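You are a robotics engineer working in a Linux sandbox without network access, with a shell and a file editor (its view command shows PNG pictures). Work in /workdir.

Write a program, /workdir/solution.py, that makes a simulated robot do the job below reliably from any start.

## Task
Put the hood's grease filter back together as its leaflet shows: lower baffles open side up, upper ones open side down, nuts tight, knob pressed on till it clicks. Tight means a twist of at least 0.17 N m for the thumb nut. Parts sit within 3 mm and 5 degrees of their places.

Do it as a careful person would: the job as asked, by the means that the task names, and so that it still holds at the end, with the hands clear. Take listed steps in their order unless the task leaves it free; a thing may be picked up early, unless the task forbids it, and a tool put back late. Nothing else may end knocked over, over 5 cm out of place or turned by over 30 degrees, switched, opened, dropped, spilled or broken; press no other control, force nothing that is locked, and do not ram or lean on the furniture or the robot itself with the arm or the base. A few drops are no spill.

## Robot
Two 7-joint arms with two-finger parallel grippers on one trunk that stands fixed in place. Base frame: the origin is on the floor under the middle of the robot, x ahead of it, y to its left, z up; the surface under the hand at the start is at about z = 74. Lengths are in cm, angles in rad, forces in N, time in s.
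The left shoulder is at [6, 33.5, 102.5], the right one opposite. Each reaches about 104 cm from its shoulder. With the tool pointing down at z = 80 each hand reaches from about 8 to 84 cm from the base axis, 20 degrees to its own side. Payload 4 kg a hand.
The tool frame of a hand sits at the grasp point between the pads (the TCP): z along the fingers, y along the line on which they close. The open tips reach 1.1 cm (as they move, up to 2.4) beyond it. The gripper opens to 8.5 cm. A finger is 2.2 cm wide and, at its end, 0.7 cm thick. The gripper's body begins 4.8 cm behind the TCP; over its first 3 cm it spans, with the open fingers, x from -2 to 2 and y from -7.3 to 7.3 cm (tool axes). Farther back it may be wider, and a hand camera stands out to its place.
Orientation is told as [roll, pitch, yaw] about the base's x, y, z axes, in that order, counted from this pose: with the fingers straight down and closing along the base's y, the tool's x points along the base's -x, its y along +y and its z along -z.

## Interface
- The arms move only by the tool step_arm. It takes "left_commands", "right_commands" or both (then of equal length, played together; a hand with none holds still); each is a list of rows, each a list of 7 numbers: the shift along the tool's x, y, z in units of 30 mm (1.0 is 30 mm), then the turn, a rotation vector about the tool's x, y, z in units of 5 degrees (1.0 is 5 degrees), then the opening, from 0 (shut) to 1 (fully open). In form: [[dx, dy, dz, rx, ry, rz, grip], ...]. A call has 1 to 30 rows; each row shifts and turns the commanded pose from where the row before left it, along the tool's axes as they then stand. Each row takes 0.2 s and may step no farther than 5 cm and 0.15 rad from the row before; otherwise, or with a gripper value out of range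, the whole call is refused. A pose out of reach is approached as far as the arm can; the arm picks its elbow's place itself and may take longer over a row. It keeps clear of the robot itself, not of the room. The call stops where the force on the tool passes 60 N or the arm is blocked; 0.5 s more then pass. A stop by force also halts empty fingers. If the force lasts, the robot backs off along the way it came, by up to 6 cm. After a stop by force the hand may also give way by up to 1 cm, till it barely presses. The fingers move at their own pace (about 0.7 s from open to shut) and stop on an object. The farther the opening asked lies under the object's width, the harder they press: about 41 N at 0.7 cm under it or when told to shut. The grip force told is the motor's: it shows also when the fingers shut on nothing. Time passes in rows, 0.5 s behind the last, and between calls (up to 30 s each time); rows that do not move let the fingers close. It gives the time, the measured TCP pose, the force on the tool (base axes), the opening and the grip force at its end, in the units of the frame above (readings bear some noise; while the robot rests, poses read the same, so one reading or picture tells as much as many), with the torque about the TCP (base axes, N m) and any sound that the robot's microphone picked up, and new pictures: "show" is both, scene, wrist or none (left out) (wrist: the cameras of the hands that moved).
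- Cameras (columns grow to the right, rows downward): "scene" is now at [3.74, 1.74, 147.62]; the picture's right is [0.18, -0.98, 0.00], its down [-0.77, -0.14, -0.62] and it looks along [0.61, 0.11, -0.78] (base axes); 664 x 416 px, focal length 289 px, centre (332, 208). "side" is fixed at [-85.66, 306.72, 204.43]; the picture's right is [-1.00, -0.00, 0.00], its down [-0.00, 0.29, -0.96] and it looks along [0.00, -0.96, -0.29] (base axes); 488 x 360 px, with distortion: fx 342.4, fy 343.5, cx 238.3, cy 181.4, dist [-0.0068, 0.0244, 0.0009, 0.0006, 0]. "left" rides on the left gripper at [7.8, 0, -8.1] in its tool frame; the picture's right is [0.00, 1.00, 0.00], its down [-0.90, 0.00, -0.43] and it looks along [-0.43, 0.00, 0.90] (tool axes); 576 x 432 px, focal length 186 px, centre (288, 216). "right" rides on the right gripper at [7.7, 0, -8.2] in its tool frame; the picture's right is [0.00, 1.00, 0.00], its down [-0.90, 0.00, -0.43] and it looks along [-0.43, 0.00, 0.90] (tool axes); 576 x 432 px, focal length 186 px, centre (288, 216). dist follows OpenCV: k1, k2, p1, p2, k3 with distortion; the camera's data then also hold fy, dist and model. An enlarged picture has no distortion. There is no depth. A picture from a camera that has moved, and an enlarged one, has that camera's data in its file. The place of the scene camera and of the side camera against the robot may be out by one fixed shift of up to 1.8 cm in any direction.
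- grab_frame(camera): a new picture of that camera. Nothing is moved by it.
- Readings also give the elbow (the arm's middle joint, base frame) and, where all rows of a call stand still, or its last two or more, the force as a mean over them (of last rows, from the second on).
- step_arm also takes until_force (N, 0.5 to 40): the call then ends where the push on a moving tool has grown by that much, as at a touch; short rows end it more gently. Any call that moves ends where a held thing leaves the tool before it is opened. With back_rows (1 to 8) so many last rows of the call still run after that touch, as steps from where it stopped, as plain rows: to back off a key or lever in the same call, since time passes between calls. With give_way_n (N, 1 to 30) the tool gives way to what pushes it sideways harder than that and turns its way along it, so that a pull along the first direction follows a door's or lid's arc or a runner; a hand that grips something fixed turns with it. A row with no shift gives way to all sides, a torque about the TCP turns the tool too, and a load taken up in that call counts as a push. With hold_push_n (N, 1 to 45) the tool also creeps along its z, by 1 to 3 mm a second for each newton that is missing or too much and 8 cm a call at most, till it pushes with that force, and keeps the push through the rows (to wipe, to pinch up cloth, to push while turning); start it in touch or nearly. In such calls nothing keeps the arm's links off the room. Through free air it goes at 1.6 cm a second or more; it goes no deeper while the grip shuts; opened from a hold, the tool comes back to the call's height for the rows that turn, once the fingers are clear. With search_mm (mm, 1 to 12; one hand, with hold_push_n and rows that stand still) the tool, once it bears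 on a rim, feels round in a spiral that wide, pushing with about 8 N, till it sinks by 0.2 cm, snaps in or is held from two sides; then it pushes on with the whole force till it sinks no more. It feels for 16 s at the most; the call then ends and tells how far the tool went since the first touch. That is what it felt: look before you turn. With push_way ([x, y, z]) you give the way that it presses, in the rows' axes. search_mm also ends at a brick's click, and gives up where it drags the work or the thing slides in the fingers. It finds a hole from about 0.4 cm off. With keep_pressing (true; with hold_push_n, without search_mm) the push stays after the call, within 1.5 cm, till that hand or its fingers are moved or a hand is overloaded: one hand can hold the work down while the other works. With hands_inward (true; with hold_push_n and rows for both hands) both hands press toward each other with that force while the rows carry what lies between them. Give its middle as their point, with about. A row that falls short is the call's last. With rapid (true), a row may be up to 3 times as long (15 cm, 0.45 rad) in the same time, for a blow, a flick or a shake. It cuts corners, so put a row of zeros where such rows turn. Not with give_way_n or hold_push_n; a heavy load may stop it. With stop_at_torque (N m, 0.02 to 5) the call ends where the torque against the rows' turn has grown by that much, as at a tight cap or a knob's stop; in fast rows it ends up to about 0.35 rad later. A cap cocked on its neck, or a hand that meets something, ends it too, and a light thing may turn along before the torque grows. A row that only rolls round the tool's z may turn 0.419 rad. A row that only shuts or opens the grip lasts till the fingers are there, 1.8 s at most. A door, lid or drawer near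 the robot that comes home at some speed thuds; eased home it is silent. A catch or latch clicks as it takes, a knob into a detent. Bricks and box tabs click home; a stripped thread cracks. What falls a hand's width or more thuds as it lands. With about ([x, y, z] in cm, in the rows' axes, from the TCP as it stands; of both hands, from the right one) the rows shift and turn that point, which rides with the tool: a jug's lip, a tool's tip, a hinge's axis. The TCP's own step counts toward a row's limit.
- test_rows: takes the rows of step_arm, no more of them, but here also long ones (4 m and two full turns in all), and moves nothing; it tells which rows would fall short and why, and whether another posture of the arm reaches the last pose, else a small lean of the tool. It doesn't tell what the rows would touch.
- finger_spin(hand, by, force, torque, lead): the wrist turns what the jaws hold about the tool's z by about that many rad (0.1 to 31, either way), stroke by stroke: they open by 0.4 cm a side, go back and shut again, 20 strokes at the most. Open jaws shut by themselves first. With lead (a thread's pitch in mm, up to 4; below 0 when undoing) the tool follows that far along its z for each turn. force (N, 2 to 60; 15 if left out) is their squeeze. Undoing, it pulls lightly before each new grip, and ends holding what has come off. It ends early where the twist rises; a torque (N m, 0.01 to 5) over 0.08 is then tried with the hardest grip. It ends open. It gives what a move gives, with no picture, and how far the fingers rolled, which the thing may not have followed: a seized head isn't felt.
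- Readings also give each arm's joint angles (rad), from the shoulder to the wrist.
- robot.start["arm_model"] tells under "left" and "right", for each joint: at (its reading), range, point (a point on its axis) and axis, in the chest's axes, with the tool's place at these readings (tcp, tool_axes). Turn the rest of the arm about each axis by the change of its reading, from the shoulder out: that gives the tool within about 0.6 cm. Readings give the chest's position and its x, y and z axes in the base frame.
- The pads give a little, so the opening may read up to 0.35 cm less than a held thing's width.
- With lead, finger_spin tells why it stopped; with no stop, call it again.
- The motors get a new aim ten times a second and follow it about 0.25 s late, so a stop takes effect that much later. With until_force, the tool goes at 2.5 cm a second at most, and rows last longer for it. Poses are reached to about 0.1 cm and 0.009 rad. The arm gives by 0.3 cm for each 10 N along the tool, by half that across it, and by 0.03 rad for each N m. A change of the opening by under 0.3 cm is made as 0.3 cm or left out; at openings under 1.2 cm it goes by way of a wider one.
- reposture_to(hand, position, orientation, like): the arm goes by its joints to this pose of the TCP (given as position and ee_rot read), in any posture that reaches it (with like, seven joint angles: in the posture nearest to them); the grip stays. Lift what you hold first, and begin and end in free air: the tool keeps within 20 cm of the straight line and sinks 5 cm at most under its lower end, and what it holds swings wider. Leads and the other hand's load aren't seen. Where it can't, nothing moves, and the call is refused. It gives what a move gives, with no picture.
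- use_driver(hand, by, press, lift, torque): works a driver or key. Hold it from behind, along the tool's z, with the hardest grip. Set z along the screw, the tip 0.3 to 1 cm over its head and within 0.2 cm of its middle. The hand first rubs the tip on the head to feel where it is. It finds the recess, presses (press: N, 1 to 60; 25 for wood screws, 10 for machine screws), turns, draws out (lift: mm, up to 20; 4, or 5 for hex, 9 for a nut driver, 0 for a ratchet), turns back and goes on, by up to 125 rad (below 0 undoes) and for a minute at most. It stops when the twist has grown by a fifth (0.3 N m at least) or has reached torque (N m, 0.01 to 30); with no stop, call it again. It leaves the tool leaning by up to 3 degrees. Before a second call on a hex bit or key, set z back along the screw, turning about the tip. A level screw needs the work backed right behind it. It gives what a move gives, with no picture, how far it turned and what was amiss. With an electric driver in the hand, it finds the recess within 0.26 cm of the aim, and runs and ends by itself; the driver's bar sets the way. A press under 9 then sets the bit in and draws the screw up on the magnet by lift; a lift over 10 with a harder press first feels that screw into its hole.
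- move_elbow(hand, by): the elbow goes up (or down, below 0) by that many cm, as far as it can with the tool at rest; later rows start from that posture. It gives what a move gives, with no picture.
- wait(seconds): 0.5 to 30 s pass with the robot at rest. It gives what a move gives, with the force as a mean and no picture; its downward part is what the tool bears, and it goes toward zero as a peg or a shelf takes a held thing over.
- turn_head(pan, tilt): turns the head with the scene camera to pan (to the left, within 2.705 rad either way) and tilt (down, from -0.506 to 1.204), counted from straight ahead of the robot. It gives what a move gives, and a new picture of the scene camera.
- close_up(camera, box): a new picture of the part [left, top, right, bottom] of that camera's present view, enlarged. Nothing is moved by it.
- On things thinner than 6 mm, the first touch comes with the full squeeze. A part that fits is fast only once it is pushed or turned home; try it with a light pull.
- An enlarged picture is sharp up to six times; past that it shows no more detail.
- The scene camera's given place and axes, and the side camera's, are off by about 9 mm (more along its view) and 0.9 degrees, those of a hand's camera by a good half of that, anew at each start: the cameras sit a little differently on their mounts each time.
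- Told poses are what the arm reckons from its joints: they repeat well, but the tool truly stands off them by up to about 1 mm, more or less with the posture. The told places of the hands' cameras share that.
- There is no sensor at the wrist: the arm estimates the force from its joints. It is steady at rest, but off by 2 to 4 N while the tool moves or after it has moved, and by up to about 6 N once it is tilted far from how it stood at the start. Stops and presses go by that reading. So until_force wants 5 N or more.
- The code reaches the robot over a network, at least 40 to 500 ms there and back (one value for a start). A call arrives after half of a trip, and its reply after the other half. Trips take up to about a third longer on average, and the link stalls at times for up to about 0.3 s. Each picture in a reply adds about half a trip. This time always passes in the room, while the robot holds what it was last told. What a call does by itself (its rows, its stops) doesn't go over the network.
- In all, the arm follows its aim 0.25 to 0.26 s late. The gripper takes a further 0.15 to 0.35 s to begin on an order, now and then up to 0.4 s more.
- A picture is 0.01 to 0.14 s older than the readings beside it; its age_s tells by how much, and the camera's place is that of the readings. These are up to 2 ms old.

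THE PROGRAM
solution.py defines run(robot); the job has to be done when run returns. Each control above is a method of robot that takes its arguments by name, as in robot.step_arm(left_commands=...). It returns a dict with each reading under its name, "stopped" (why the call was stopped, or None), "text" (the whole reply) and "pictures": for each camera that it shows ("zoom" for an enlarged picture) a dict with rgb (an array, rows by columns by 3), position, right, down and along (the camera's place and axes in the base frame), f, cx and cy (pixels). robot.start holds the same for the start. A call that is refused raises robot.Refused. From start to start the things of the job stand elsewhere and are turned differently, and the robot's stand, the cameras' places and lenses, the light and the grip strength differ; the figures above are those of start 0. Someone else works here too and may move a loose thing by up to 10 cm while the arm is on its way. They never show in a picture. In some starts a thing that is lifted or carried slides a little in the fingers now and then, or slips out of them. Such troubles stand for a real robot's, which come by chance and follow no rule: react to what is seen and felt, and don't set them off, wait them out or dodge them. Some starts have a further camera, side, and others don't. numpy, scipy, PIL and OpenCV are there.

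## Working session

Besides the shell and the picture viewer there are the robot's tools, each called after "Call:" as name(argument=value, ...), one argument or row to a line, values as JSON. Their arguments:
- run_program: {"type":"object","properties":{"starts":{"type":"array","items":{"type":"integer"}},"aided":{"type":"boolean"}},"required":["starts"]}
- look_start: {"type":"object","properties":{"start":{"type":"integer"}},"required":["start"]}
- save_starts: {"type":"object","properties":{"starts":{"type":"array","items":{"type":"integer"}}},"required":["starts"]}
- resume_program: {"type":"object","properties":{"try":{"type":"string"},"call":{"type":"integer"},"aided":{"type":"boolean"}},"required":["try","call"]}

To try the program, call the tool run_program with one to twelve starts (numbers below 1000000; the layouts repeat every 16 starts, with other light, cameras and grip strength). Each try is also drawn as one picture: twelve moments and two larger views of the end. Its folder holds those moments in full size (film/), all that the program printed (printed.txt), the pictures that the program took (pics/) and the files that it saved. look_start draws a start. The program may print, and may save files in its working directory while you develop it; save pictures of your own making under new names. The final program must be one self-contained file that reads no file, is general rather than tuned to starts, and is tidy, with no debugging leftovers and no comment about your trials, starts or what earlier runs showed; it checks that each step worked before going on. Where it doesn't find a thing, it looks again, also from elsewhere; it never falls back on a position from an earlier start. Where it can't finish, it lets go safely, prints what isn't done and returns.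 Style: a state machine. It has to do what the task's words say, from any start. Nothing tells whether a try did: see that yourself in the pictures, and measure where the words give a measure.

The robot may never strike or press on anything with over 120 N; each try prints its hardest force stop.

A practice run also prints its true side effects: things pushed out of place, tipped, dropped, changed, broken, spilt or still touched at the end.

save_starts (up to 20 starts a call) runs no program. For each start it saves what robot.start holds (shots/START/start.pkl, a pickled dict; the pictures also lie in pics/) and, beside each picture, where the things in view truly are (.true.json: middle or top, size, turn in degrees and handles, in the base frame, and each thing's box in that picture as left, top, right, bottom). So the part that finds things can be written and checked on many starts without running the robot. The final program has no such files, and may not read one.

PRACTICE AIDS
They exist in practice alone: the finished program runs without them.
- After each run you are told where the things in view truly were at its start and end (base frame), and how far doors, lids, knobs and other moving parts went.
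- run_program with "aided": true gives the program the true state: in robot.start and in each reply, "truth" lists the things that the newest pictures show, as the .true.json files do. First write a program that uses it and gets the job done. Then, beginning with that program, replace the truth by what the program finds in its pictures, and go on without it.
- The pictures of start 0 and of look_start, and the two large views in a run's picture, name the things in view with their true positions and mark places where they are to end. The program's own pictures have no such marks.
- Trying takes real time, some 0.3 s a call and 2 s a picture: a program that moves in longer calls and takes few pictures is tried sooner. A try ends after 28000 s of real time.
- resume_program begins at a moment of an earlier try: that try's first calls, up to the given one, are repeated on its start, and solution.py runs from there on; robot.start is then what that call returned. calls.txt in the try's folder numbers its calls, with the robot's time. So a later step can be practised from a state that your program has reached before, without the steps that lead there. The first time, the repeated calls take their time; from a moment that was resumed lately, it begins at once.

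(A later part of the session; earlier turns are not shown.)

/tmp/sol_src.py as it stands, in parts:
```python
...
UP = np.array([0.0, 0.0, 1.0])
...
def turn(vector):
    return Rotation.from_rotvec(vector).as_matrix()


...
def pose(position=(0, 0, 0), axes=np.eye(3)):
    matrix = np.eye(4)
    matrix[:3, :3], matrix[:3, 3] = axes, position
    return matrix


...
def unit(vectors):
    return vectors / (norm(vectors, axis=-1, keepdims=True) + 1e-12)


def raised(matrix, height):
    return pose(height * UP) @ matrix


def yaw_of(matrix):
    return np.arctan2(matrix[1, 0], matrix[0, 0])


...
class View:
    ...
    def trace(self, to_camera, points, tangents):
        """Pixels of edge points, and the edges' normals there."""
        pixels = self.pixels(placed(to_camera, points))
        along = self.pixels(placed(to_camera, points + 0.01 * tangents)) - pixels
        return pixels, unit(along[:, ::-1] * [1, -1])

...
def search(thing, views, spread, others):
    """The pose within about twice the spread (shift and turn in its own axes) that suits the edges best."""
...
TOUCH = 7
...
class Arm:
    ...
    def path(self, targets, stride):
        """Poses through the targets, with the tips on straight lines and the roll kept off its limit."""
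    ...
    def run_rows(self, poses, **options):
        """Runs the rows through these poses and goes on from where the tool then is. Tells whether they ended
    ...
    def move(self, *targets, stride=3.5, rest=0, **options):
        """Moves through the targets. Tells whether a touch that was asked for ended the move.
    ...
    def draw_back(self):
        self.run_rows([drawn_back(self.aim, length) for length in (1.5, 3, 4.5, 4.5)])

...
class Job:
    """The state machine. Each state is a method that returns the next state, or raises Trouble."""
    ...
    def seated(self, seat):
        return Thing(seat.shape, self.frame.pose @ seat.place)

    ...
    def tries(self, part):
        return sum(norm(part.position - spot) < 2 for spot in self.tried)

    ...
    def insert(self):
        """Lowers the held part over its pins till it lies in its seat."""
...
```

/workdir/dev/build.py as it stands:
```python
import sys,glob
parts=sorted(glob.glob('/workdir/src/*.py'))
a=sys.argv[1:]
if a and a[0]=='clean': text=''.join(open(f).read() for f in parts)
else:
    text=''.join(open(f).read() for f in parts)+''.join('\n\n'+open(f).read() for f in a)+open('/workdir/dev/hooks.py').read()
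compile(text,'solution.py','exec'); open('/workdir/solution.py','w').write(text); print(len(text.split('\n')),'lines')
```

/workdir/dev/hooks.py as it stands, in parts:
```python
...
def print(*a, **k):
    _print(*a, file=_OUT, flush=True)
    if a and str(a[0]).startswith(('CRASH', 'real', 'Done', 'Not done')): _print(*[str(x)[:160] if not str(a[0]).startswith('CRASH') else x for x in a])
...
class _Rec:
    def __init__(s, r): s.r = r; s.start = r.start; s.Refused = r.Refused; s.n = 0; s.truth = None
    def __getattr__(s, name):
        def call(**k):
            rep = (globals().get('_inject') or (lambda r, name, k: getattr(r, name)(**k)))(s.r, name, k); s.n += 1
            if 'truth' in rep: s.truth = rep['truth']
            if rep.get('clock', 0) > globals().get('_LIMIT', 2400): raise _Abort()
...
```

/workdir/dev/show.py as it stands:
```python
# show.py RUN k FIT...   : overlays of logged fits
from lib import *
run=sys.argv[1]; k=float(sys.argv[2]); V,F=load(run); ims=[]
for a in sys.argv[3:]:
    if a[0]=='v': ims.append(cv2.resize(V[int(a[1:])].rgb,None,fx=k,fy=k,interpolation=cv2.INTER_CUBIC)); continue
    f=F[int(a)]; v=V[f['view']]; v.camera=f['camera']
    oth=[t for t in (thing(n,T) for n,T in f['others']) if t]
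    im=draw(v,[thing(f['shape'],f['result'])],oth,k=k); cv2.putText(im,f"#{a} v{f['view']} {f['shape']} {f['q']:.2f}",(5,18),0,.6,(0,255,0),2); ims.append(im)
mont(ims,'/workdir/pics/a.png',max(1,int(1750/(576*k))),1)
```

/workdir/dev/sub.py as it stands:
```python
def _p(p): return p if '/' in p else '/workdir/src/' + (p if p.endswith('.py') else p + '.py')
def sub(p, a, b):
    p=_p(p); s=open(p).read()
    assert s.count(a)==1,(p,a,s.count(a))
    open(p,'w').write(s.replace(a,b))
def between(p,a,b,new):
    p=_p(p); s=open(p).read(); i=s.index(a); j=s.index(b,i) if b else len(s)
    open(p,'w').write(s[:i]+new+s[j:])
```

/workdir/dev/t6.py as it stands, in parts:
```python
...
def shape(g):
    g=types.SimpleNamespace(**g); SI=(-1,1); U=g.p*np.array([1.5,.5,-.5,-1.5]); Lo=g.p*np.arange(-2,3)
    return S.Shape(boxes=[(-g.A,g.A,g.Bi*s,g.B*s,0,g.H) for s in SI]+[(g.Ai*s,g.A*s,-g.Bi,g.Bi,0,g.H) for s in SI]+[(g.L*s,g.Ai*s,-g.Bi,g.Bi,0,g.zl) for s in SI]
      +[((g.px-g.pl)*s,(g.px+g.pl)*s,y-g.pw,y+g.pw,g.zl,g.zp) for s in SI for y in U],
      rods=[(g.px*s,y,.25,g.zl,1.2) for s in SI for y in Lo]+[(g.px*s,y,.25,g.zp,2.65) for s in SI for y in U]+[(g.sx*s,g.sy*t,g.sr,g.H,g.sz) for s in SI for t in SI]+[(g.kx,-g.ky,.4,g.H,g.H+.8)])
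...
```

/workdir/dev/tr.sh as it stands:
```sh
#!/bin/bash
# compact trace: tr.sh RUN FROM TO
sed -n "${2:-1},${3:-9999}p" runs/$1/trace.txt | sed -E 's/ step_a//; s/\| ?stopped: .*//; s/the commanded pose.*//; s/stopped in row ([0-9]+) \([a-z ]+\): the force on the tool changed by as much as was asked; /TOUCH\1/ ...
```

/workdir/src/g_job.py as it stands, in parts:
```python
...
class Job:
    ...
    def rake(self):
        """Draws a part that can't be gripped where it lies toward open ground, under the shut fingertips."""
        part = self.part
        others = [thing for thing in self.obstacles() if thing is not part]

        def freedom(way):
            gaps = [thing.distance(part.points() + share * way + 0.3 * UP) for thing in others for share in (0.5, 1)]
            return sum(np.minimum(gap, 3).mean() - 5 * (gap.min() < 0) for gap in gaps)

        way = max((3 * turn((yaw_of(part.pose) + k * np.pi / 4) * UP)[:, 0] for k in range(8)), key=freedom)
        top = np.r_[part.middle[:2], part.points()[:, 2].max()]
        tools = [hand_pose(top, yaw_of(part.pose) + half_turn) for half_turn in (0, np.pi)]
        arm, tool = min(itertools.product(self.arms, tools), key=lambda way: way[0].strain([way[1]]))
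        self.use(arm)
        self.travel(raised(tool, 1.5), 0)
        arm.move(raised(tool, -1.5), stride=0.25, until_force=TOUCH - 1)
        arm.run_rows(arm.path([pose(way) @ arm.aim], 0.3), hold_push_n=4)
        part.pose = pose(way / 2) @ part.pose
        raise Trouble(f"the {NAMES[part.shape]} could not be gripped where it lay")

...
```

```bash
cd /workdir; W=150 dev/tr.sh 021_start6 1010 1125 | grep -v "fit#.*FRAME" | head -100
```

```text
  [763] t=1216.6 l n=4  p=[39.24,-0.84,88.07] r=[0,0.15,-2.543] F=[0.4,-0.8,-0.5] w=5.03 
  [764] t=1217.4 l n=1  p=[39.24,-0.82,88.03] r=[0,0.15,-2.543] F=[0.5,-0.7,-0.3] w=5.03 
  [765] t=1219.1 l n=2  p=[39.5,-0.62,88.01] r=[-0.002,0.002,-2.543] F=[0.6,-0.1,0.3] w=5.03 
  [766] t=1222.8 l n=12  p=[45.91,37.05,101.26] r=[-0.004,0.004,-3.142] F=[1.6,-0.3,1.2] w=5.03 
  [767] t=1225.1 r n=9  p=[43.71,-12.5,92.29] r=[0.002,0,-2.726] F=[1.6,-0.8,1.2] w=3.77 
  [768] t=1227.7 r n=10  p=[41.76,8.83,81.35] r=[0,0.005,-2.362] F=[0.5,-0.4,-0.4] w=3.77 
    fit#311 v198 NUT q=0.97 at [41.69,8.914,74.027,0,0,0.785] d=[0.154,0,-0.062,0,0,0]
  [770] t=1229.2 r n=3  p=[41.89,8.89,78.64] r=[0,0.005,-2.362] F=[2.0,-1.9,0.7] w=3.77 
  [771] t=1230.1 r n=2  p=[41.6,8.97,78.52] r=[0,-0.004,-2.353] F=[2.6,0.1,-1.2] w=3.77 
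  [772] t=1231.5 r n=4 {'uf': 9} p=[41.67,9.01,76.74] r=[0.002,-0.004,-2.353] F=[0.2,-1.5,0.1] w=3.77 
  [773] t=1232.7 r n=1  p=[41.68,9.01,76.75] r=[0.002,-0.004,-2.353] F=[0.3,-1.3,0.2] w=2.48 g=27.0 
  [774] t=1234.4 r n=6  p=[41.64,8.96,83.21] r=[0.002,-0.002,-2.353] F=[1.3,-1.0,-1.0] w=2.48 g=27.2 
  [775] t=1237.2 r n=11  p=[51.83,-9.43,83.31] r=[-0.002,-0.002,-2.187] F=[2.0,-0.3,0] w=2.48 g=26.8 
state set_on_stud
    fit#312 v199 NUT q=1.00 at [51.808,-9.485,80.521,0.002,0.002,0.955] d=[-0.052,-0.02,-0.04,0,-0.001,0]
  [778] t=1239.9 r n=7  p=[51.92,-9.36,83.26] r=[0,-0.004,-1.382] F=[1.2,0.4,-1.2] w=2.48 g=26.1 
  [779] t=1242.3 r n=9  p=[52.09,-9.34,83.28] r=[0,0,-0.351] F=[1.0,0,-0.3] w=2.48 g=26.8 
  [780] t=1244.5 r move_e n=0 {'by': 15} p=[52.12,-9.32,83.29] r=[0,-0.002,-0.352] F=[0.6,-0.6,-0.9] w=2.48 g=26.9 right hand out of reach,approached 
  [781] t=1245.4 r n=2  p=[52.03,-9.32,82.19] r=[0,-0.002,-0.352] F=[1.3,-1.4,-0.7] w=2.48 g=27.1 
  [782] t=1247.0 r n=8 {'uf': 6} p=[52.06,-9.27,81.99] r=[0,-0.002,-0.352] F=[1.0,-0.9,-0.1] w=2.48 g=27.0 TOUCH5
height 0.89
state start_thread
  [783] t=1251.2 r n=17 {'hold_push_n': 5} p=[52.32,-9.33,81.99] r=[0.007,0.003,-2.731] F=[1.0,-0.6,5.8] w=2.48 g=26.7 
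  [784] t=1255.3 r n=17 {'hold_push_n': 5} p=[52.24,-9.4,81.99] r=[-0.005,-0.004,1.173] F=[1.5,-0.6,3.6] w=2.48 g=27.5 
state tighten
  [785] t=1256.8 r n=1  p=[52.23,-9.4,82.0] r=[-0.005,-0.003,1.171] F=[0.6,-0.7,-0.8] w=3.81 
state choose
state examine
  [786] t=1257.6 r n=1  p=[52.09,-9.36,84.1] r=[0.002,-0.002,1.171] F=[2.5,-0.9,-1.5] w=3.81 
  [787] t=1259.6 r move_e n=0 {'by': 15} p=[52.12,-9.38,84.1] r=[0.002,-0.002,1.171] F=[1.2,-1.1,-0.1] w=3.81 right hand out of reach,approached as fa
  [788] t=1262.1 r n=8  p=[51.18,-16.29,84.33] r=[-0.04,-0.009,1.953] F=[1.4,-0.2,-0.2] w=5.0 
  [789] t=1264.3 r n=8  p=[50.08,-24.04,84.56] r=[-0.075,0.054,2.842] F=[2.2,-0.3,-0.6] w=5.0 
  [790] t=1267.1 r n=11  p=[48.93,-31.96,84.77] r=[0.002,0.143,-2.55] F=[1.6,0.8,0.8] w=5.0 
  [791] t=1268.3 r move_e n=0 {'by': 15} p=[48.95,-31.97,84.78] r=[0.002,0.143,-2.55] F=[1.4,0.2,0.6] w=5.0 right hand out of reach,approached as far 
  [793] t=1270.6 r n=8  p=[55.66,-41.9,84.77] r=[0.002,0.143,-2.55] F=[1.0,0.9,0.5] w=5.0 
  [794] t=1271.4 r move_e n=0 {'by': 15} p=[55.66,-41.9,84.79] r=[0.002,0.143,-2.55] F=[1.1,0.9,0.5] w=5.0 right hand out of reach,approached as far a
    fit#314 v201 NUT q=0.92 at [58.122,-33.208,75.233,0,0,0] d=[0.122,0.042,0.033,0,0,0]
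    fit#315 v201 UPTURNED_NUT q=0.39 at [58.178,-33.3,75.388,0,0,0] d=[0.178,-0.05,0.188,0,0,0]
state judge
state pick_up
grip thumb nut right 0.0 2.47 0.0 [51.3 13.8 78.3] 0.0
  [796] t=1274.3 r n=4  p=[56.64,-38.14,84.55] r=[-0.019,0.077,-2.801] F=[1.0,0,-0.2] w=3.81 
  [797] t=1275.2 r move_e n=0 {'by': 15} p=[56.64,-38.14,84.54] r=[-0.021,0.077,-2.801] F=[1.2,-0.1,-0.4] w=3.81 right hand out of reach,approached as
  [798] t=1276.1 r n=2  p=[57.36,-35.71,84.31] r=[-0.012,0.035,-2.974] F=[1.0,-1.6,-2.6] w=3.81 
  [799] t=1277.7 r n=5  p=[57.95,-33.19,82.25] r=[0.002,-0.009,-3.14] F=[1.8,-1.2,0.7] w=3.81 
    fit#316 v203 NUT q=0.99 at [58.112,-33.217,75.188,0,0,0] d=[-0.011,-0.01,-0.045,0,0,0]
  [801] t=1279.2 r n=3  p=[57.91,-33.18,79.42] r=[0.002,-0.01,-3.14] F=[0.6,-0.6,0.5] w=3.81 
  [802] t=1280.1 r n=2  p=[58.11,-33.2,79.82] r=[0,0.005,3.138] F=[0.5,0.1,0.4] w=3.81 
  [803] t=1281.5 r n=4 {'uf': 9} p=[58.17,-33.2,77.99] r=[0,0.005,3.138] F=[1.9,-1.0,-0.7] w=3.81 
  [804] t=1282.7 r n=1  p=[58.16,-33.19,77.99] r=[0,0.005,3.138] F=[1.7,-1.0,-0.4] w=2.45 g=27.2 
  [805] t=1284.2 r n=5  p=[58.12,-33.23,83.36] r=[0,0.007,3.138] F=[1.4,-1.1,-0.7] w=2.45 g=27.1 
  [806] t=1286.8 r n=10  p=[54.82,-9.69,83.19] r=[0,0.004,2.698] F=[-0.1,-1.1,-1.3] w=2.45 g=26.7 
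  [807] t=1289.8 r n=12  p=[51.38,13.85,83.14] r=[0,0.003,2.258] F=[2.0,-0.7,-1.8] w=2.45 g=26.8 
state set_on_stud
    fit#317 v204 NUT q=1.00 at [51.4,13.993,80.364,-0.004,-0.006,-0.884] d=[-0.107,0.106,-0.025,-0.001,-0.004,0]
  [810] t=1292.6 r n=8  p=[51.39,13.88,83.17] r=[0.005,0.003,-3.088] F=[0.6,-0.4,-0.2] w=2.45 g=26.9 
  [811] t=1294.8 r n=8  p=[51.37,13.78,83.19] r=[0.005,0,-2.15] F=[2.0,-0.3,-1.5] w=2.45 g=26.4 
  [812] t=1297.1 r n=8  p=[51.38,13.77,83.14] r=[0.007,-0.003,-1.218] F=[0.7,-0.6,-1.8] w=2.45 g=26.5 
  [813] t=1299.7 r n=10  p=[51.36,13.82,83.13] r=[-0.002,-0.009,-0.038] F=[-0.3,-0.4,-1.3] w=2.45 g=26.6 
  [814] t=1300.6 r n=2  p=[51.39,13.85,82.04] r=[-0.002,-0.01,-0.04] F=[-0.1,0,-0.9] w=2.45 g=26.8 
  [815] t=1301.6 r n=2  p=[51.21,13.91,82.22] r=[-0.002,0,-0.042] F=[2.0,0.6,-0.5] w=2.45 g=27.0 
  [816] t=1303.2 r n=8 {'uf': 6} p=[51.21,13.9,81.96] r=[-0.003,0,-0.04] F=[1.6,-0.7,0.5] w=2.45 g=27.1 TOUCH5
height 0.89
state start_thread
  [817] t=1307.4 r n=17 {'hold_push_n': 5} p=[51.41,13.97,81.69] r=[-0.007,-0.004,-2.422] F=[-1.4,-0.1,2.1] w=2.45 g=27.0 
  [818] t=1311.5 r n=17 {'hold_push_n': 5} p=[51.33,13.81,81.62] r=[-0.005,-0.007,1.485] F=[0.8,0.2,4.4] w=2.45 g=26.5 
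state tighten
  [819] t=1313.0 r n=1  p=[51.33,13.81,81.62] r=[-0.005,-0.005,1.483] F=[1.5,-1.0,0.1] w=3.77 
state choose
state examine
  [820] t=1313.8 r n=1  p=[51.22,13.59,83.95] r=[-0.004,-0.003,1.483] F=[1.7,-1.4,0.1] w=3.77 
  [821] t=1315.8 r n=7  p=[45.54,9.04,84.41] r=[-0.049,-0.002,2.162] F=[1.4,0,-0.2] w=5.03 
  [822] t=1317.7 r n=7  p=[38.94,3.23,84.49] r=[-0.071,0.065,2.946] F=[0.4,0.1,0.7] w=5.03 
  [823] t=1320.3 r n=10  p=[32.35,-2.49,83.87] r=[-0.002,0.152,-2.548] F=[2.2,-0.3,0.9] w=5.03 
  [825] t=1322.6 r n=8  p=[39.05,-12.36,83.82] r=[-0.002,0.152,-2.548] F=[1.0,-0.1,0.5] w=5.03 
    fit#319 v206 KNOB q=0.95 at [41.302,-3.402,74.017,0,0,0] d=[0.052,0.348,0.017,0,0,0]
    fit#320 v206 UPTURNED_KNOB q=0.23 at [41.511,-3.708,73.892,0,0,0] d=[0.261,0.042,-0.108,0,0,0]
state judge
state pick_up
grip knob right 0.0 2.3 0.0 [60.8 -9.1 77.4] 0.0
  [827] t=1325.4 r n=7  p=[41.3,-3.34,82.17] r=[-0.004,-0.005,-2.36] F=[0.4,-0.2,-0.3] w=3.64 
    fit#321 v208 KNOB q=0.91 at [41.265,-3.384,73.938,0,0,0.785] d=[-0.013,0.039,-0.079,0,0,0]
  [829] t=1326.9 r n=3  p=[41.24,-3.3,79.35] r=[-0.002,-0.002,-2.351] F=[0.5,0.2,0.1] w=3.64 
  [830] t=1327.8 r n=2  p=[41.27,-3.41,79.35] r=[-0.002,-0.002,-2.361] F=[0.4,0.7,0.3] w=3.64 
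  [831] t=1329.2 r n=4 {'uf': 9} p=[41.31,-3.45,77.6] r=[-0.002,-0.004,-2.361] F=[2.3,0.3,2.0] w=3.64 
  [832] t=1330.4 r n=1  p=[41.29,-3.44,77.6] r=[-0.002,-0.004,-2.361] F=[2.4,0.3,2.1] w=2.28 g=26.9 
  [833] t=1332.1 r n=6  p=[41.28,-3.44,84.15] r=[-0.002,-0.002,-2.361] F=[-0.6,0.6,-1.1] w=2.28 g=27.7 
  [834] t=1334.9 r n=11  p=[60.83,-9.3,84.16] r=[0,-0.002,-1.545] F=[1.8,-0.4,-0.3] w=2.28 g=26.5 
state insert
    fit#322 v209 KNOB q=0.87 at [60.904,-9.321,80.482,-0.003,0.002,1.597] d=[-0.015,-0.074,-0.078,0,0.001,0]
  [837] t=1336.8 r n=3  p=[60.64,-9.18,82.48] r=[-0.002,-0.002,-1.555] F=[1.7,0.4,0.7] w=2.28 g=26.5 
  [838] t=1337.8 r n=2  p=[60.63,-8.96,82.49] r=[0,-0.002,-1.555] F=[1.9,-0.6,0] w=2.28 g=26.6 
    fit#324 v211 KNOB q=0.90 at [60.711,-8.99,78.856,-0.004,0.002,1.587] d=[-0.009,-0.007,0.045,-0.001,0,0]
  [841] t=1341.0 r n=2  p=[60.73,-8.9,82.5] r=[0,0.007,-1.555] F=[4.0,-0.9,3.3] w=0.0 g=17.0 
Trouble: INJECTED: the held thing left the tool
state recover
  [842] t=1342.0 r n=2  p=[60.73,-8.9,82.5] r=[0,0.007,-1.555] F=[3.6,-1.0,3.5] w=0.0 g=16.8 
  [843] t=1343.0 r n=4  p=[60.61,-8.9,85.7] r=[-0.002,0.007,-1.555] F=[1.3,-1.4,-0.4] w=0.0 g=21.2 stopped in row 3 (right hand): the held thing left 
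Trouble: stopped in row 3 (right hand): the held thing left the tool; 
state recover
```

```bash
cd /workdir/dev; python3 show.py 021_start2 1.4 v117 v118 v201 v202; cat ../src/b_parts.py
```

```text
# ------------------------------------------------------------------ the filter's parts

# Every part has its origin under its middle as it lies in the filter, and its length along x.
# The frame's x runs along the baffles, away from the robot.
TABLE_Z, BOARD_Z = 74.0, 75.2
RIM_Z, LEDGE_Z, POST_Z, STUD_Z = 2.23, 0.45, 2.03, 4.02
PIN_X, PITCH, WALL_X = 7.2, 4.2, 9.925
STUD_X, STUD_Y = 8.81, 11.6
LOWER_ROWS = PITCH * np.array([-2, 2, -1, 0, 1])
UPPER_ROWS = PITCH * np.array([1.5, 0.5, -0.5, -1.5])

FRAME = Shape(
    boxes=[(-10.08, 10.08, 10.45 * s, 12.75 * s, 0, RIM_Z) for s in SIDES]
    + [(9.77 * s, 10.08 * s, -10.45, 10.45, 0, RIM_Z) for s in SIDES]
    + [(6.2 * s, 9.77 * s, -10.45, 10.45, 0, LEDGE_Z) for s in SIDES]
    + [(6.4 * s, 8.0 * s, y - 0.5, y + 0.5, LEDGE_Z, POST_Z) for s in SIDES for y in UPPER_ROWS],
    rods=[(PIN_X * s, y, 0.23, LEDGE_Z, 1.1) for s in SIDES for y in LOWER_ROWS]
    + [(PIN_X * s, y, 0.23, POST_Z, 2.65) for s in SIDES for y in UPPER_ROWS]
    + [(STUD_X * s, STUD_Y * t, 0.29, RIM_Z, STUD_Z - 0.13) for s in SIDES for t in SIDES])
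KNOB_PIN = Shape(rods=[(0, 0, 0.35, 0, 0.7), (0, 0, 0.22, 0.7, 1.05)])
LOWER = Shape(boxes=[(-9.5, 9.5, 1.335 * s, 1.5 * s, 0, 1.17) for s in SIDES] + [(-9.5, 9.5, -1.335, 1.335, 0, 0.15)],
              holes=[(PIN_X * s, 0, 0.31, z) for s in SIDES for z in (0, 0.15)])
BAR = Shape(boxes=[(-12.8, 12.8, -0.89, 0.89, 0, 0.87)], holes=[(STUD_Y * s, 0, 0.37, 0.87) for s in SIDES])
NUT = Shape(rods=[(0, 0, 0.705, 0, 0.5), (0, 0, 1.233, 0.5, 1.4)], holes=[(0, 0, 0.32, z) for z in (0, 1.4)])
KNOB = Shape(rods=[(0, 0, 0.79, 0, 1.65), (0, 0, 1.15, 1.55, 2.45)], holes=[(0, 0, 0.42, 0), (0, 0, 0.8, 1.2)])
UPPER, UPTURNED_NUT, UPTURNED_KNOB = LOWER.upside_down(), NUT.upside_down(), KNOB.upside_down(dome=0.22)
# The ways in which each part can lie flat: on its hollow side, or with that side up.
KINDS = (UPPER, LOWER), (BAR,), (NUT, UPTURNED_NUT), (KNOB, UPTURNED_KNOB)
NAMES = {LOWER: "lower baffle", UPPER: "upper baffle", BAR: "clamp bar", NUT: "thumb nut", KNOB: "knob",
         UPTURNED_NUT: "upturned thumb nut", UPTURNED_KNOB: "upturned knob"}


@dataclass(eq=False)
class Seat:
    """A part's place in the frame. The part meets its pins when it is the entry's height over it."""
    shape: Shape
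    place: np.ndarray
    entry: float
    filled: bool = False
    forced: bool = False
    done: bool = False
    efforts: int = 0


def leaflet_seats(knob_side):
    return [*(Seat(LOWER, level((0, y, LEDGE_Z)), 1.6) for y in LOWER_ROWS),
            *(Seat(UPPER, level((0, y, POST_Z - 1.0)), 0.9) for y in UPPER_ROWS),
            *(Seat(BAR, level((STUD_X * s, 0, RIM_Z), np.pi / 2), 1.8) for s in (1, -1)),
            *(Seat(NUT, level((STUD_X * s, STUD_Y * t, RIM_Z + 0.9)), 0.9) for s in (1, -1) for t in SIDES),
            Seat(KNOB, level((0, STUD_Y * knob_side, RIM_Z)), 1.1)]


def frame_with(seats):
    """The frame and the parts in these seats as one shape."""
    boxes = [placed(seat.place, box.T).T for seat in seats for box in seat.shape.boxes]
    rods = [(*seat.place[:2, 3], radius, *np.add(ends, seat.place[2, 3]))
            for seat in seats for _, _, radius, *ends in seat.shape.rods]
    return Shape([*FRAME.boxes, *boxes], [*FRAME.rods, *rods])


def kinds_of(shape):
    return next(kinds for kinds in KINDS if shape in kinds)


def tip_length(opening):
    """How far the fingertips reach beyond the TCP at this opening."""
    return np.sqrt(5.75 ** 2 - (opening / 2 - 0.55) ** 2) - 3.3


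@lru_cache(maxsize=None)
def gripper_shape(opening, with_camera=False):
    inner, tip = opening / 2, tip_length(opening)
    boxes = [(-2, 2, -7.3, 7.3, -8, -4.8), (-4, 4, -4.5, 4.5, -20, -7.8)]
    for s in SIDES:
        boxes += [(-1.1, 1.1, s * inner, s * (inner + 0.7), tip - 3.8, tip),
                  (-0.75, 0.75, s * (inner + 0.7), s * (inner + 0.95), tip - 1.4, tip - 1),
                  (-0.75, 0.75, s * (inner + 0.7), s * (inner + 1.35), tip - 2, tip - 1.4),
                  (-1.1, 1.1, s * (inner + 0.7), s * (inner + 1.9), tip - 4, tip - 2),
                  (-2, 2, s * inner / 2, s * (inner + 3), -4.8, tip - 3.6),
                  (-1.5, 1.5, s * inner, s * (inner + 4.5), -4.8, tip - 5.2)]
    return Shape(boxes + [(4, 11, -4.5, 4.5, -13, -6)] * with_camera)
```

View /workdir/pics/a.png

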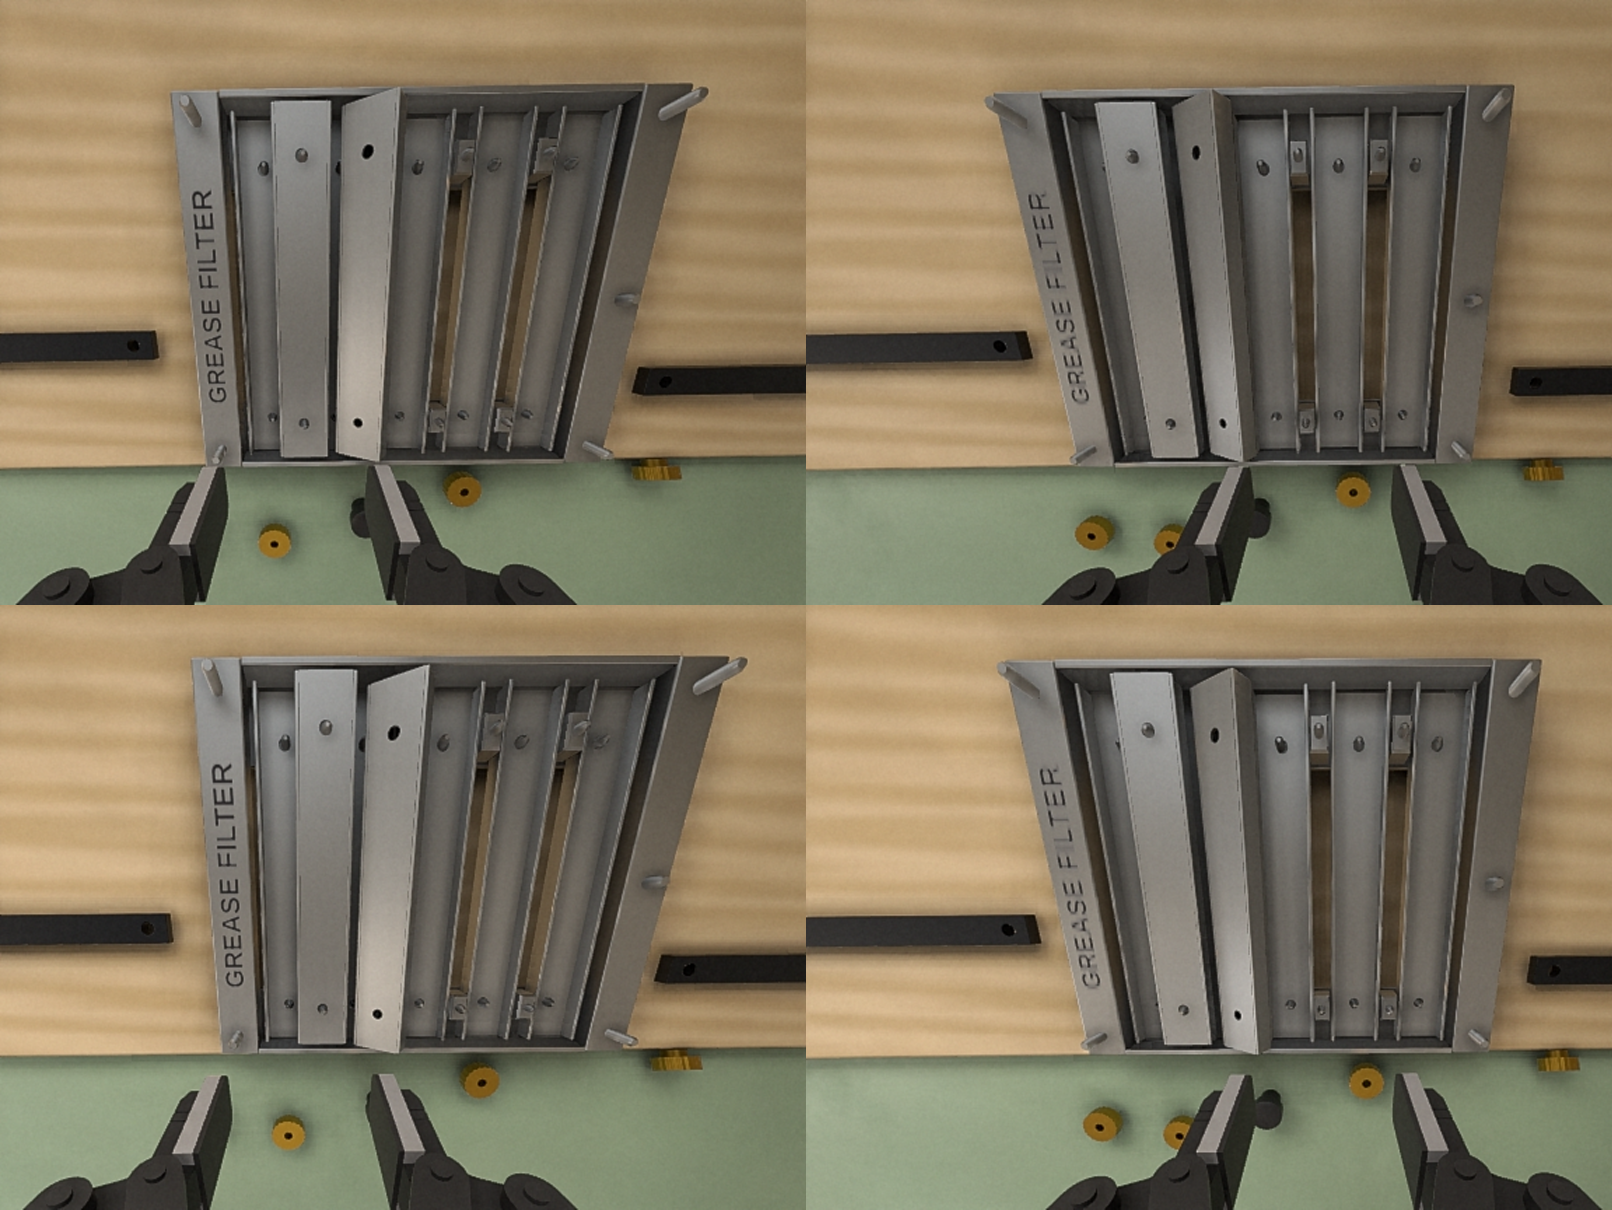

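```bash
cd /workdir; for a in 604 647 686 729 777 822 1099; do W=190 dev/tr.sh 021_start2 $a $((a+8)) | grep -B1 -A0 "uf\|hold_push" | grep -v "^--"; echo; done; grep -n "step_arm\|^ *4[0-9][0-9]" runs/021_start2/calls.txt | sed -n 1,3p | cut -c1-200
```

```text
  [446] t=714.5 l n=7  p=[58.68,9.19,82.36] r=[-0.002,0.003,-3.14] F=[0.8,0.5,1.2] w=0.0 g=19.4 
  [447] t=717.4 l n=13 {'uf': 6} p=[58.7,9.16,80.41] r=[-0.002,0.002,-3.14] F=[-0.1,0.7,1.4] w=0.0 g=19.7 TOUCH12
  [448] t=720.2 l n=11 {'hold_push_n': 4} p=[61.59,9.23,80.35] r=[-0.004,0,-3.138] F=[-1.0,2.4,2.6] w=0.0 g=18.9 

  [478] t=784.0 l n=7  p=[58.88,9.16,82.4] r=[0.002,0.002,3.14] F=[-0.2,1.7,0.7] w=0.0 g=22.3 
  [479] t=786.9 l n=13 {'uf': 6} p=[58.82,9.19,80.41] r=[0,0,3.14] F=[-1.1,0.2,2.4] w=0.0 g=22.2 TOUCH12
  [480] t=789.7 l n=11 {'hold_push_n': 4} p=[61.76,9.19,80.36] r=[0,0,3.138] F=[-2.7,2.3,2.8] w=0.0 g=22.3 

  [510] t=858.2 l n=15  p=[58.8,8.94,82.27] r=[-0.002,0,3.129] F=[0.4,0.2,0.5] w=0.0 g=21.3 
  [511] t=860.9 l n=13 {'uf': 6} p=[58.82,8.99,80.54] r=[-0.002,0,3.129] F=[-0.6,0.8,2.5] w=0.0 g=21.3 TOUCH10
  [512] t=863.5 l n=10 {'hold_push_n': 4} p=[61.74,8.95,80.49] r=[-0.003,-0.002,3.129] F=[-2.8,3.0,4.9] w=0.0 g=21.1 

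  [542] t=931.2 l n=15  p=[58.76,8.83,82.37] r=[0,-0.003,3.128] F=[0.5,0.9,1.8] w=0.0 g=19.8 
  [543] t=934.0 l n=13 {'uf': 6} p=[58.79,8.74,80.67] r=[0,-0.003,3.128] F=[0.7,0.1,3.0] w=0.0 g=20.4 TOUCH11
  [544] t=936.7 l n=11 {'hold_push_n': 4} p=[61.64,8.78,80.66] r=[0,-0.007,3.127] F=[-2.3,0.5,3.9] w=0.0 g=20.2 

  [576] t=1007.2 l n=8  p=[58.81,9.14,82.43] r=[0.002,-0.002,3.136] F=[0.4,1.0,0.8] w=0.0 g=21.6 
  [577] t=1010.1 l n=13 {'uf': 6} p=[58.82,9.13,80.45] r=[0.002,-0.003,3.138] F=[0,1.2,1.6] w=0.0 g=21.3 TOUCH12
  [578] t=1012.9 l n=11 {'hold_push_n': 4} p=[61.76,9.17,80.36] r=[0.002,-0.004,3.136] F=[-2.5,1.4,3.8] w=0.0 g=21.8 

  [610] t=1078.2 l n=8  p=[58.84,9.28,82.3] r=[0,0,-3.142] F=[0.7,-0.4,0.3] w=0.0 g=22.4 
  [611] t=1081.1 l n=13 {'uf': 6} p=[58.82,9.28,80.37] r=[0,0,-3.14] F=[0.3,1.2,1.8] w=0.0 g=22.0 TOUCH12
  [612] t=1083.9 l n=11 {'hold_push_n': 4} p=[61.72,9.33,80.25] r=[-0.002,-0.002,-3.14] F=[-2.1,2.2,4.1] w=0.0 g=21.7 

  [821] t=1529.7 l n=9  p=[58.97,9.14,82.66] r=[0,-0.004,3.14] F=[-0.5,0.8,0.2] w=0.0 g=20.1 
  [822] t=1532.9 l n=13 {'uf': 6} p=[58.96,9.17,80.39] r=[0,-0.004,3.14] F=[0.4,0.8,1.3] w=0.0 g=20.4 TOUCH13
  [823] t=1535.5 l n=10 {'hold_push_n': 4} p=[56.23,9.32,80.29] r=[-0.002,0.003,3.142] F=[3.6,4.2,3.2] w=0.0 g=20.8 

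3:3 4.7 s step_arm
4:4 5.5 s step_arm
5:5 6.2 s step_arm
```

```bash
cd /workdir; grep -n " 71[0-9]\.[0-9] s" runs/021_start2/calls.txt; W=190 dev/tr.sh 021_start2 596 604 | grep -v "^  \["; cat > dev/exp1.py <<'E'
def run(robot):
    job = Job(robot); arm = job.arm
    def tr(tag):
        rep = robot.grab_frame(camera='scene')
        print(tag, [(e['centre'], e['tilt']) for e in rep['truth'] if e['name'] == 'baffle' and abs(e['centre'][1] - 8) < 3 and e['centre'][2] > 76.5])
    arm.opening = 0
    tr('start')
    tool = arm.aim
    arm.move(raised(tool, -3), stride=0.25, until_force=TOUCH - 1)
    tr('pressed')
    for k in range(3):
        arm.run_rows(arm.path([pose([0, -1, 0]) @ arm.aim], 0.3), hold_push_n=4)
        tr('drag %d' % k)
    arm.draw_back()
    tr('end')
E
python3 dev/build.py dev/exp1.py
```

```text
449:449 714.5 s step_arm
450:450 717.4 s step_arm
state choose
state hunt
    fit#168 v117 FRAME q=0.71 at [58.547,6.51,75.179,0.001,0,-0.002] d=[-0.103,0.191,-0.002,0,-0.001,0.009]
fallen#1 v117 UPPER from [58.7  8.2 75.8] -> UPPER g=357 mid [58.7  9.2 77.2] tilt 32 | truth ([58.6,9.1,77.1],148) cpu 5
state judge
state pick_up
state rake
1902 lines
```

Call:
resume_program(
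  try="021_start2",
  call=449,
  aided=true,
)

```text
start 2: the program crashed; ended at 715 s after 0 calls; force stops 0; side effects: none; picture: runs/022_start2/film.png
truly, at the start (base frame, cm): filter frame middle [70.5, 6.5, 77.2], turned -90.0 degrees; baffle middle [70.0, 24.0, 75.8], turned -90.0 degrees; baffle middle [70.0, 29.6, 75.8], turned -90.0 degrees; baffle middle [70.0, 35.2, 75.8], turned -90.0 degrees; baffle middle [70.0, 40.8, 75.8], turned -90.0 degrees; baffle middle [72.7, 53.1, 74.6], turned 86.0 degrees; baffle middle [70.0, -11.0, 75.8], turned 90.0 degrees; baffle middle [70.0, -16.8, 75.8], turned 90.0 degrees; baffle middle [70.0, -22.6, 75.8], turned 90.0 degrees; baffle middle [70.0, -28.4, 75.8], turned 90.0 degrees; clamp bar middle [56.2, 21.5, 75.6], turned -90.0 degrees; clamp bar middle [56.2, -8.5, 75.6], turned -90.0 degrees; thumb nut middle [50.8, 13.5, 75.9], turned -90.0 degrees; thumb nut middle [41.0, 15.2, 74.7], turned -16.0 degrees; thumb nut middle [45.2, 1.2, 74.7], turned -13.0 degrees; thumb nut middle [46.7, -12.4, 75.2], turned -95.0 degrees
truly, at the end (base frame, cm): filter frame middle [58.5, 6.4, 77.2], turned -90.0 degrees; baffle middle [58.5, -2.1, 76.2], turned -90.0 degrees; baffle middle [58.5, 14.9, 76.2], turned -90.0 degrees; baffle middle [58.5, 2.2, 76.2], turned -90.0 degrees; baffle middle [58.4, 6.3, 76.2], turned -90.0 degrees; baffle middle [58.4, 10.6, 76.2], turned 90.0 degrees; baffle middle [58.6, 12.8, 76.8], turned 90.0 degrees; baffle middle [58.6, 9.1, 77.1], turned 90.0 degrees; baffle middle [70.0, -22.6, 75.8], turned 90.0 degrees; baffle middle [70.0, -28.4, 75.8], turned 90.0 degrees; clamp bar middle [56.2, 35.0, 75.6], turned 90.0 degrees; clamp bar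 middle [53.3, -22.0, 75.6], turned -90.0 degrees; thumb nut middle [41.8, 21.1, 74.7], turned -67.0 degrees; thumb nut middle [41.0, 15.2, 74.7], turned -16.0 degrees; thumb nut middle [45.2, 1.2, 74.7], turned -13.0 degrees; thumb nut middle [46.7, -12.4, 75.2], turned -95.0 degrees
CRASH Traceback (most recent call last):
  File "solution.py", line 1897, in run
    try: _run(_REC)
         ~~~~^^^^^^
  File "solution.py", line 1816, in run
    job = Job(robot); arm = job.arm
  File "solution.py", line 1876, in _init2
    _JOB = self; _init(self, robot)
                 ~~~~~^^^^^^^^^^^^^
  File "solution.py", line 1192, in __init__
    self.arms = [Arm(robot, name) for name in ("left", "right")]
                 ~~~^^^^^^^^^^^^^
  File "solution.py", line 829, in __init__
    self.camera_mount = inv(self.tool) @ View(robot.start["pictures"][name]).told
                                              ~~~~~~~~~~~~~~~~~~~~~~~^^^^^^
KeyError: 'left'

Traceback (most recent call last):
  File "solution.py", line 1901, in run
    _pickle.dump(_LOG, open('log.pkl', 'wb')); print('real time', round(_time.time() - t), 'troubles', _JOB.troubles, 'cpu', round(_time.process_time()))
                                                                                                       ^^^^^^^^^^^^^
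AttributeError: 'Job' object has no attribute 'troubles'
```

```bash
cd /workdir; python3 - <<'E'
import sys; sys.path.insert(0,'dev')
from sub import *
sub('/workdir/dev/hooks.py', """    def __init__(s, r): s.r = r; s.start = r.start; s.Refused = r.Refused; s.n = 0; s.truth = None
""", """    def __init__(s, r):
        s.r = r; s.start = r.start; s.Refused = r.Refused; s.n = 0; s.truth = None
        if 'left' not in s.start.get('pictures', {}):
            s.start = dict(s.start, pictures={h: r.grab_frame(camera=h)['pictures'][h] for h in ('left', 'right')})
""")
E
python3 dev/build.py dev/exp1.py
```

```text
1905 lines
```

Call:
resume_program(
  try="021_start2",
  call=449,
  aided=true,
)

```text
start 2: the program ran to its end; ended at 724 s after 13 calls; force stops 0; side effects: none; picture: runs/023_start2/film.png
truly, at the start (base frame, cm): filter frame middle [70.5, 6.5, 77.2], turned -90.0 degrees; baffle middle [70.0, 24.0, 75.8], turned -90.0 degrees; baffle middle [70.0, 29.6, 75.8], turned -90.0 degrees; baffle middle [70.0, 35.2, 75.8], turned -90.0 degrees; baffle middle [70.0, 40.8, 75.8], turned -90.0 degrees; baffle middle [72.7, 53.1, 74.6], turned 86.0 degrees; baffle middle [70.0, -11.0, 75.8], turned 90.0 degrees; baffle middle [70.0, -16.8, 75.8], turned 90.0 degrees; baffle middle [70.0, -22.6, 75.8], turned 90.0 degrees; baffle middle [70.0, -28.4, 75.8], turned 90.0 degrees; clamp bar middle [56.2, 21.5, 75.6], turned -90.0 degrees; clamp bar middle [56.2, -8.5, 75.6], turned -90.0 degrees; thumb nut middle [50.8, 13.5, 75.9], turned -90.0 degrees; thumb nut middle [41.0, 15.2, 74.7], turned -16.0 degrees; thumb nut middle [45.2, 1.2, 74.7], turned -13.0 degrees; thumb nut middle [46.7, -12.4, 75.2], turned -95.0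 degrees
truly, at the end (base frame, cm): filter frame middle [58.5, 6.3, 77.2], turned -90.0 degrees; baffle middle [58.5, -2.2, 76.2], turned -90.0 degrees; baffle middle [58.5, 14.8, 76.2], turned -90.0 degrees; baffle middle [58.5, 2.1, 76.2], turned -90.0 degrees; baffle middle [58.5, 6.2, 76.2], turned -90.0 degrees; baffle middle [58.5, 10.5, 76.2], turned 90.0 degrees; baffle middle [58.6, 12.6, 76.8], turned 90.0 degrees; baffle middle [58.6, 8.4, 76.8], turned 90.0 degrees; baffle middle [70.0, -22.6, 75.8], turned 90.0 degrees; baffle middle [70.0, -28.4, 75.8], turned 90.0 degrees; clamp bar middle [56.2, 35.0, 75.6], turned 90.0 degrees; clamp bar middle [53.3, -22.0, 75.6], turned -90.0 degrees; thumb nut middle [41.8, 21.1, 74.7], turned -67.0 degrees; thumb nut middle [41.0, 15.2, 74.7], turned -16.0 degrees; thumb nut middle [45.2, 1.2, 74.7], turned -13.0 degrees; thumb nut middle [46.7, -12.4, 75.2], turned -95.0 degrees
real time 22 troubles 0 cpu 1
```

```bash
cd /workdir; W=200 dev/tr.sh 023_start2
```

```text
start [([58.6,9.1,77.1],148)]
  [2] t=717.7 l n=13 {'uf': 6} p=[58.74,9.17,80.41] r=[-0.002,0.002,-3.14] F=[-0.1,0.8,0.7] w=0.0 g=19.1 TOUCH12
pressed [([58.6,9.1,77.1],148)]
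  [4] t=719.2 l n=4 {'hold_push_n': 4} p=[58.71,8.14,80.17] r=[-0.002,0.002,-3.14] F=[-0.4,0.9,3.5] w=0.0 g=16.7 
drag 0 [([58.6,8.5,77.2],177)]
  [6] t=720.6 l n=4 {'hold_push_n': 4} p=[58.62,7.17,79.85] r=[-0.002,0.004,-3.14] F=[1.2,0.7,-0.4] w=0.0 g=19.1 
drag 1 [([58.6,8.4,76.8],180)]
  [8] t=722.1 l n=4 {'hold_push_n': 4} p=[58.71,6.18,79.22] r=[-0.002,0.004,-3.14] F=[2.4,-0.5,0.7] w=0.0 g=18.9 
drag 2 [([58.6,8.4,76.8],180)]
  [10] t=723.5 l n=4  p=[58.73,6.18,83.8] r=[-0.002,0.004,-3.14] F=[-0.1,0.8,-1.2] w=0.0 g=19.6 
end [([58.6,8.4,76.8],180)]
real time 22 troubles 0 cpu 1
```

```bash
cd /workdir/dev; cat > ed5.py <<'E'
from sub import *
sub('g_job', '''        """Draws a part that can't be gripped where it lies toward open ground, under the shut fingertips."""''',
'''        """Draws a part that can't be gripped where it lies along under the shut fingertips: into its seat if it
        hangs on the pins, else toward open ground, and another way at each try."""''')
sub('g_job', '''        way = max((3 * turn((yaw_of(part.pose) + k * np.pi / 4) * UP)[:, 0] for k in range(8)), key=freedom)
''', '''        to_seats = [(self.seated(seat).middle - part.middle) * [1, 1, 0] for seat in self.seats
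                    if seat.shape is part.shape and not seat.filled and not seat.shape.round]
        ways = 2 * [way + 1.2 * unit(way) for way in to_seats if norm(way) < 1.5]
        ways += sorted(3 * turn(np.outer(yaw_of(part.pose) + np.arange(8) * np.pi / 4, UP))[..., 0], key=freedom)[::-1]
        way = ways[(self.tries(part) - 1) % len(ways)]
''')
E
python3 ed5.py; cd ..; python3 - <<'E'
import re,glob
for f in sorted(glob.glob('runs/019*/trace.txt')+glob.glob('runs/021*/trace.txt')+glob.glob('runs/020*/trace.txt')):
    L=open(f).read().split('\n'); out=[]
    for i,l in enumerate(L):
        if l=='state start_thread':
            z=lambda s: eval(re.search(r'p=(\[.*?\])',s)[1])[2]
            try:
                prev=[x for x in L[i-4:i] if 'p=[' in x][-1]
                out.append('%.2f'%(z(L[i+2])-z(prev)))
            except Exception as e: out.append('?')
    print(f.split('/')[1],out, sum(l=='state tighten' for l in L))
E
```

```text
019_start0 ['-0.08', '-0.11', '-0.05', '-0.11'] 4
019_start10 ['-0.11', '-0.11', '-0.12', '-0.24'] 4
019_start11 ['-0.07', '-0.08', '-0.06', '-0.11'] 4
019_start13 ['-0.32', '-0.11', '-0.10', '-0.09'] 4
019_start15 ['-0.12', '-0.15', '-0.11', '-0.15'] 4
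019_start2 ['-0.09', '-0.10', '-0.09', '-0.13'] 4
019_start3 ['-0.10', '-0.07', '-0.07', '-0.10'] 4
019_start4 ['-0.07', '-0.13', '-0.09', '-0.10'] 4
019_start6 ['-0.08', '-0.10', '-0.31', '-0.10'] 4
019_start7 ['-0.08', '-0.07', '-0.38', '-0.08'] 4
019_start8 ['-0.06', '-0.06', '-0.26', '-0.11'] 4
020_start1 ['-0.08', '-0.10', '-0.10', '-0.12'] 4
020_start11 [] 0
020_start12 ['-0.10', '-0.06', '-0.08', '-0.06'] 4
020_start14 [] 0
020_start2 ['-0.08', '-0.06'] 2
020_start5 ['-0.11', '-0.13'] 2
020_start7 [] 0
020_start9 ['-0.11', '-0.08', '-0.06', '-0.08'] 4
021_start0 ['-0.12', '-0.11', '-0.28', '-0.09'] 4
021_start11 ['-0.06', '-0.10', '-0.10', '-0.08'] 4
021_start13 ['-0.12', '-0.08', '-0.10', '-0.09'] 4
021_start14 ['-0.11', '-0.10', '-0.14', '-0.06'] 4
021_start2 [] 0
021_start5 ['-0.16', '-0.06', '-0.15', '-0.13'] 4
021_start6 ['-0.10', '-0.13', '0.00', '-0.34'] 4
021_start7 ['-0.07', '-0.09', '-0.09', '-0.08'] 4
```

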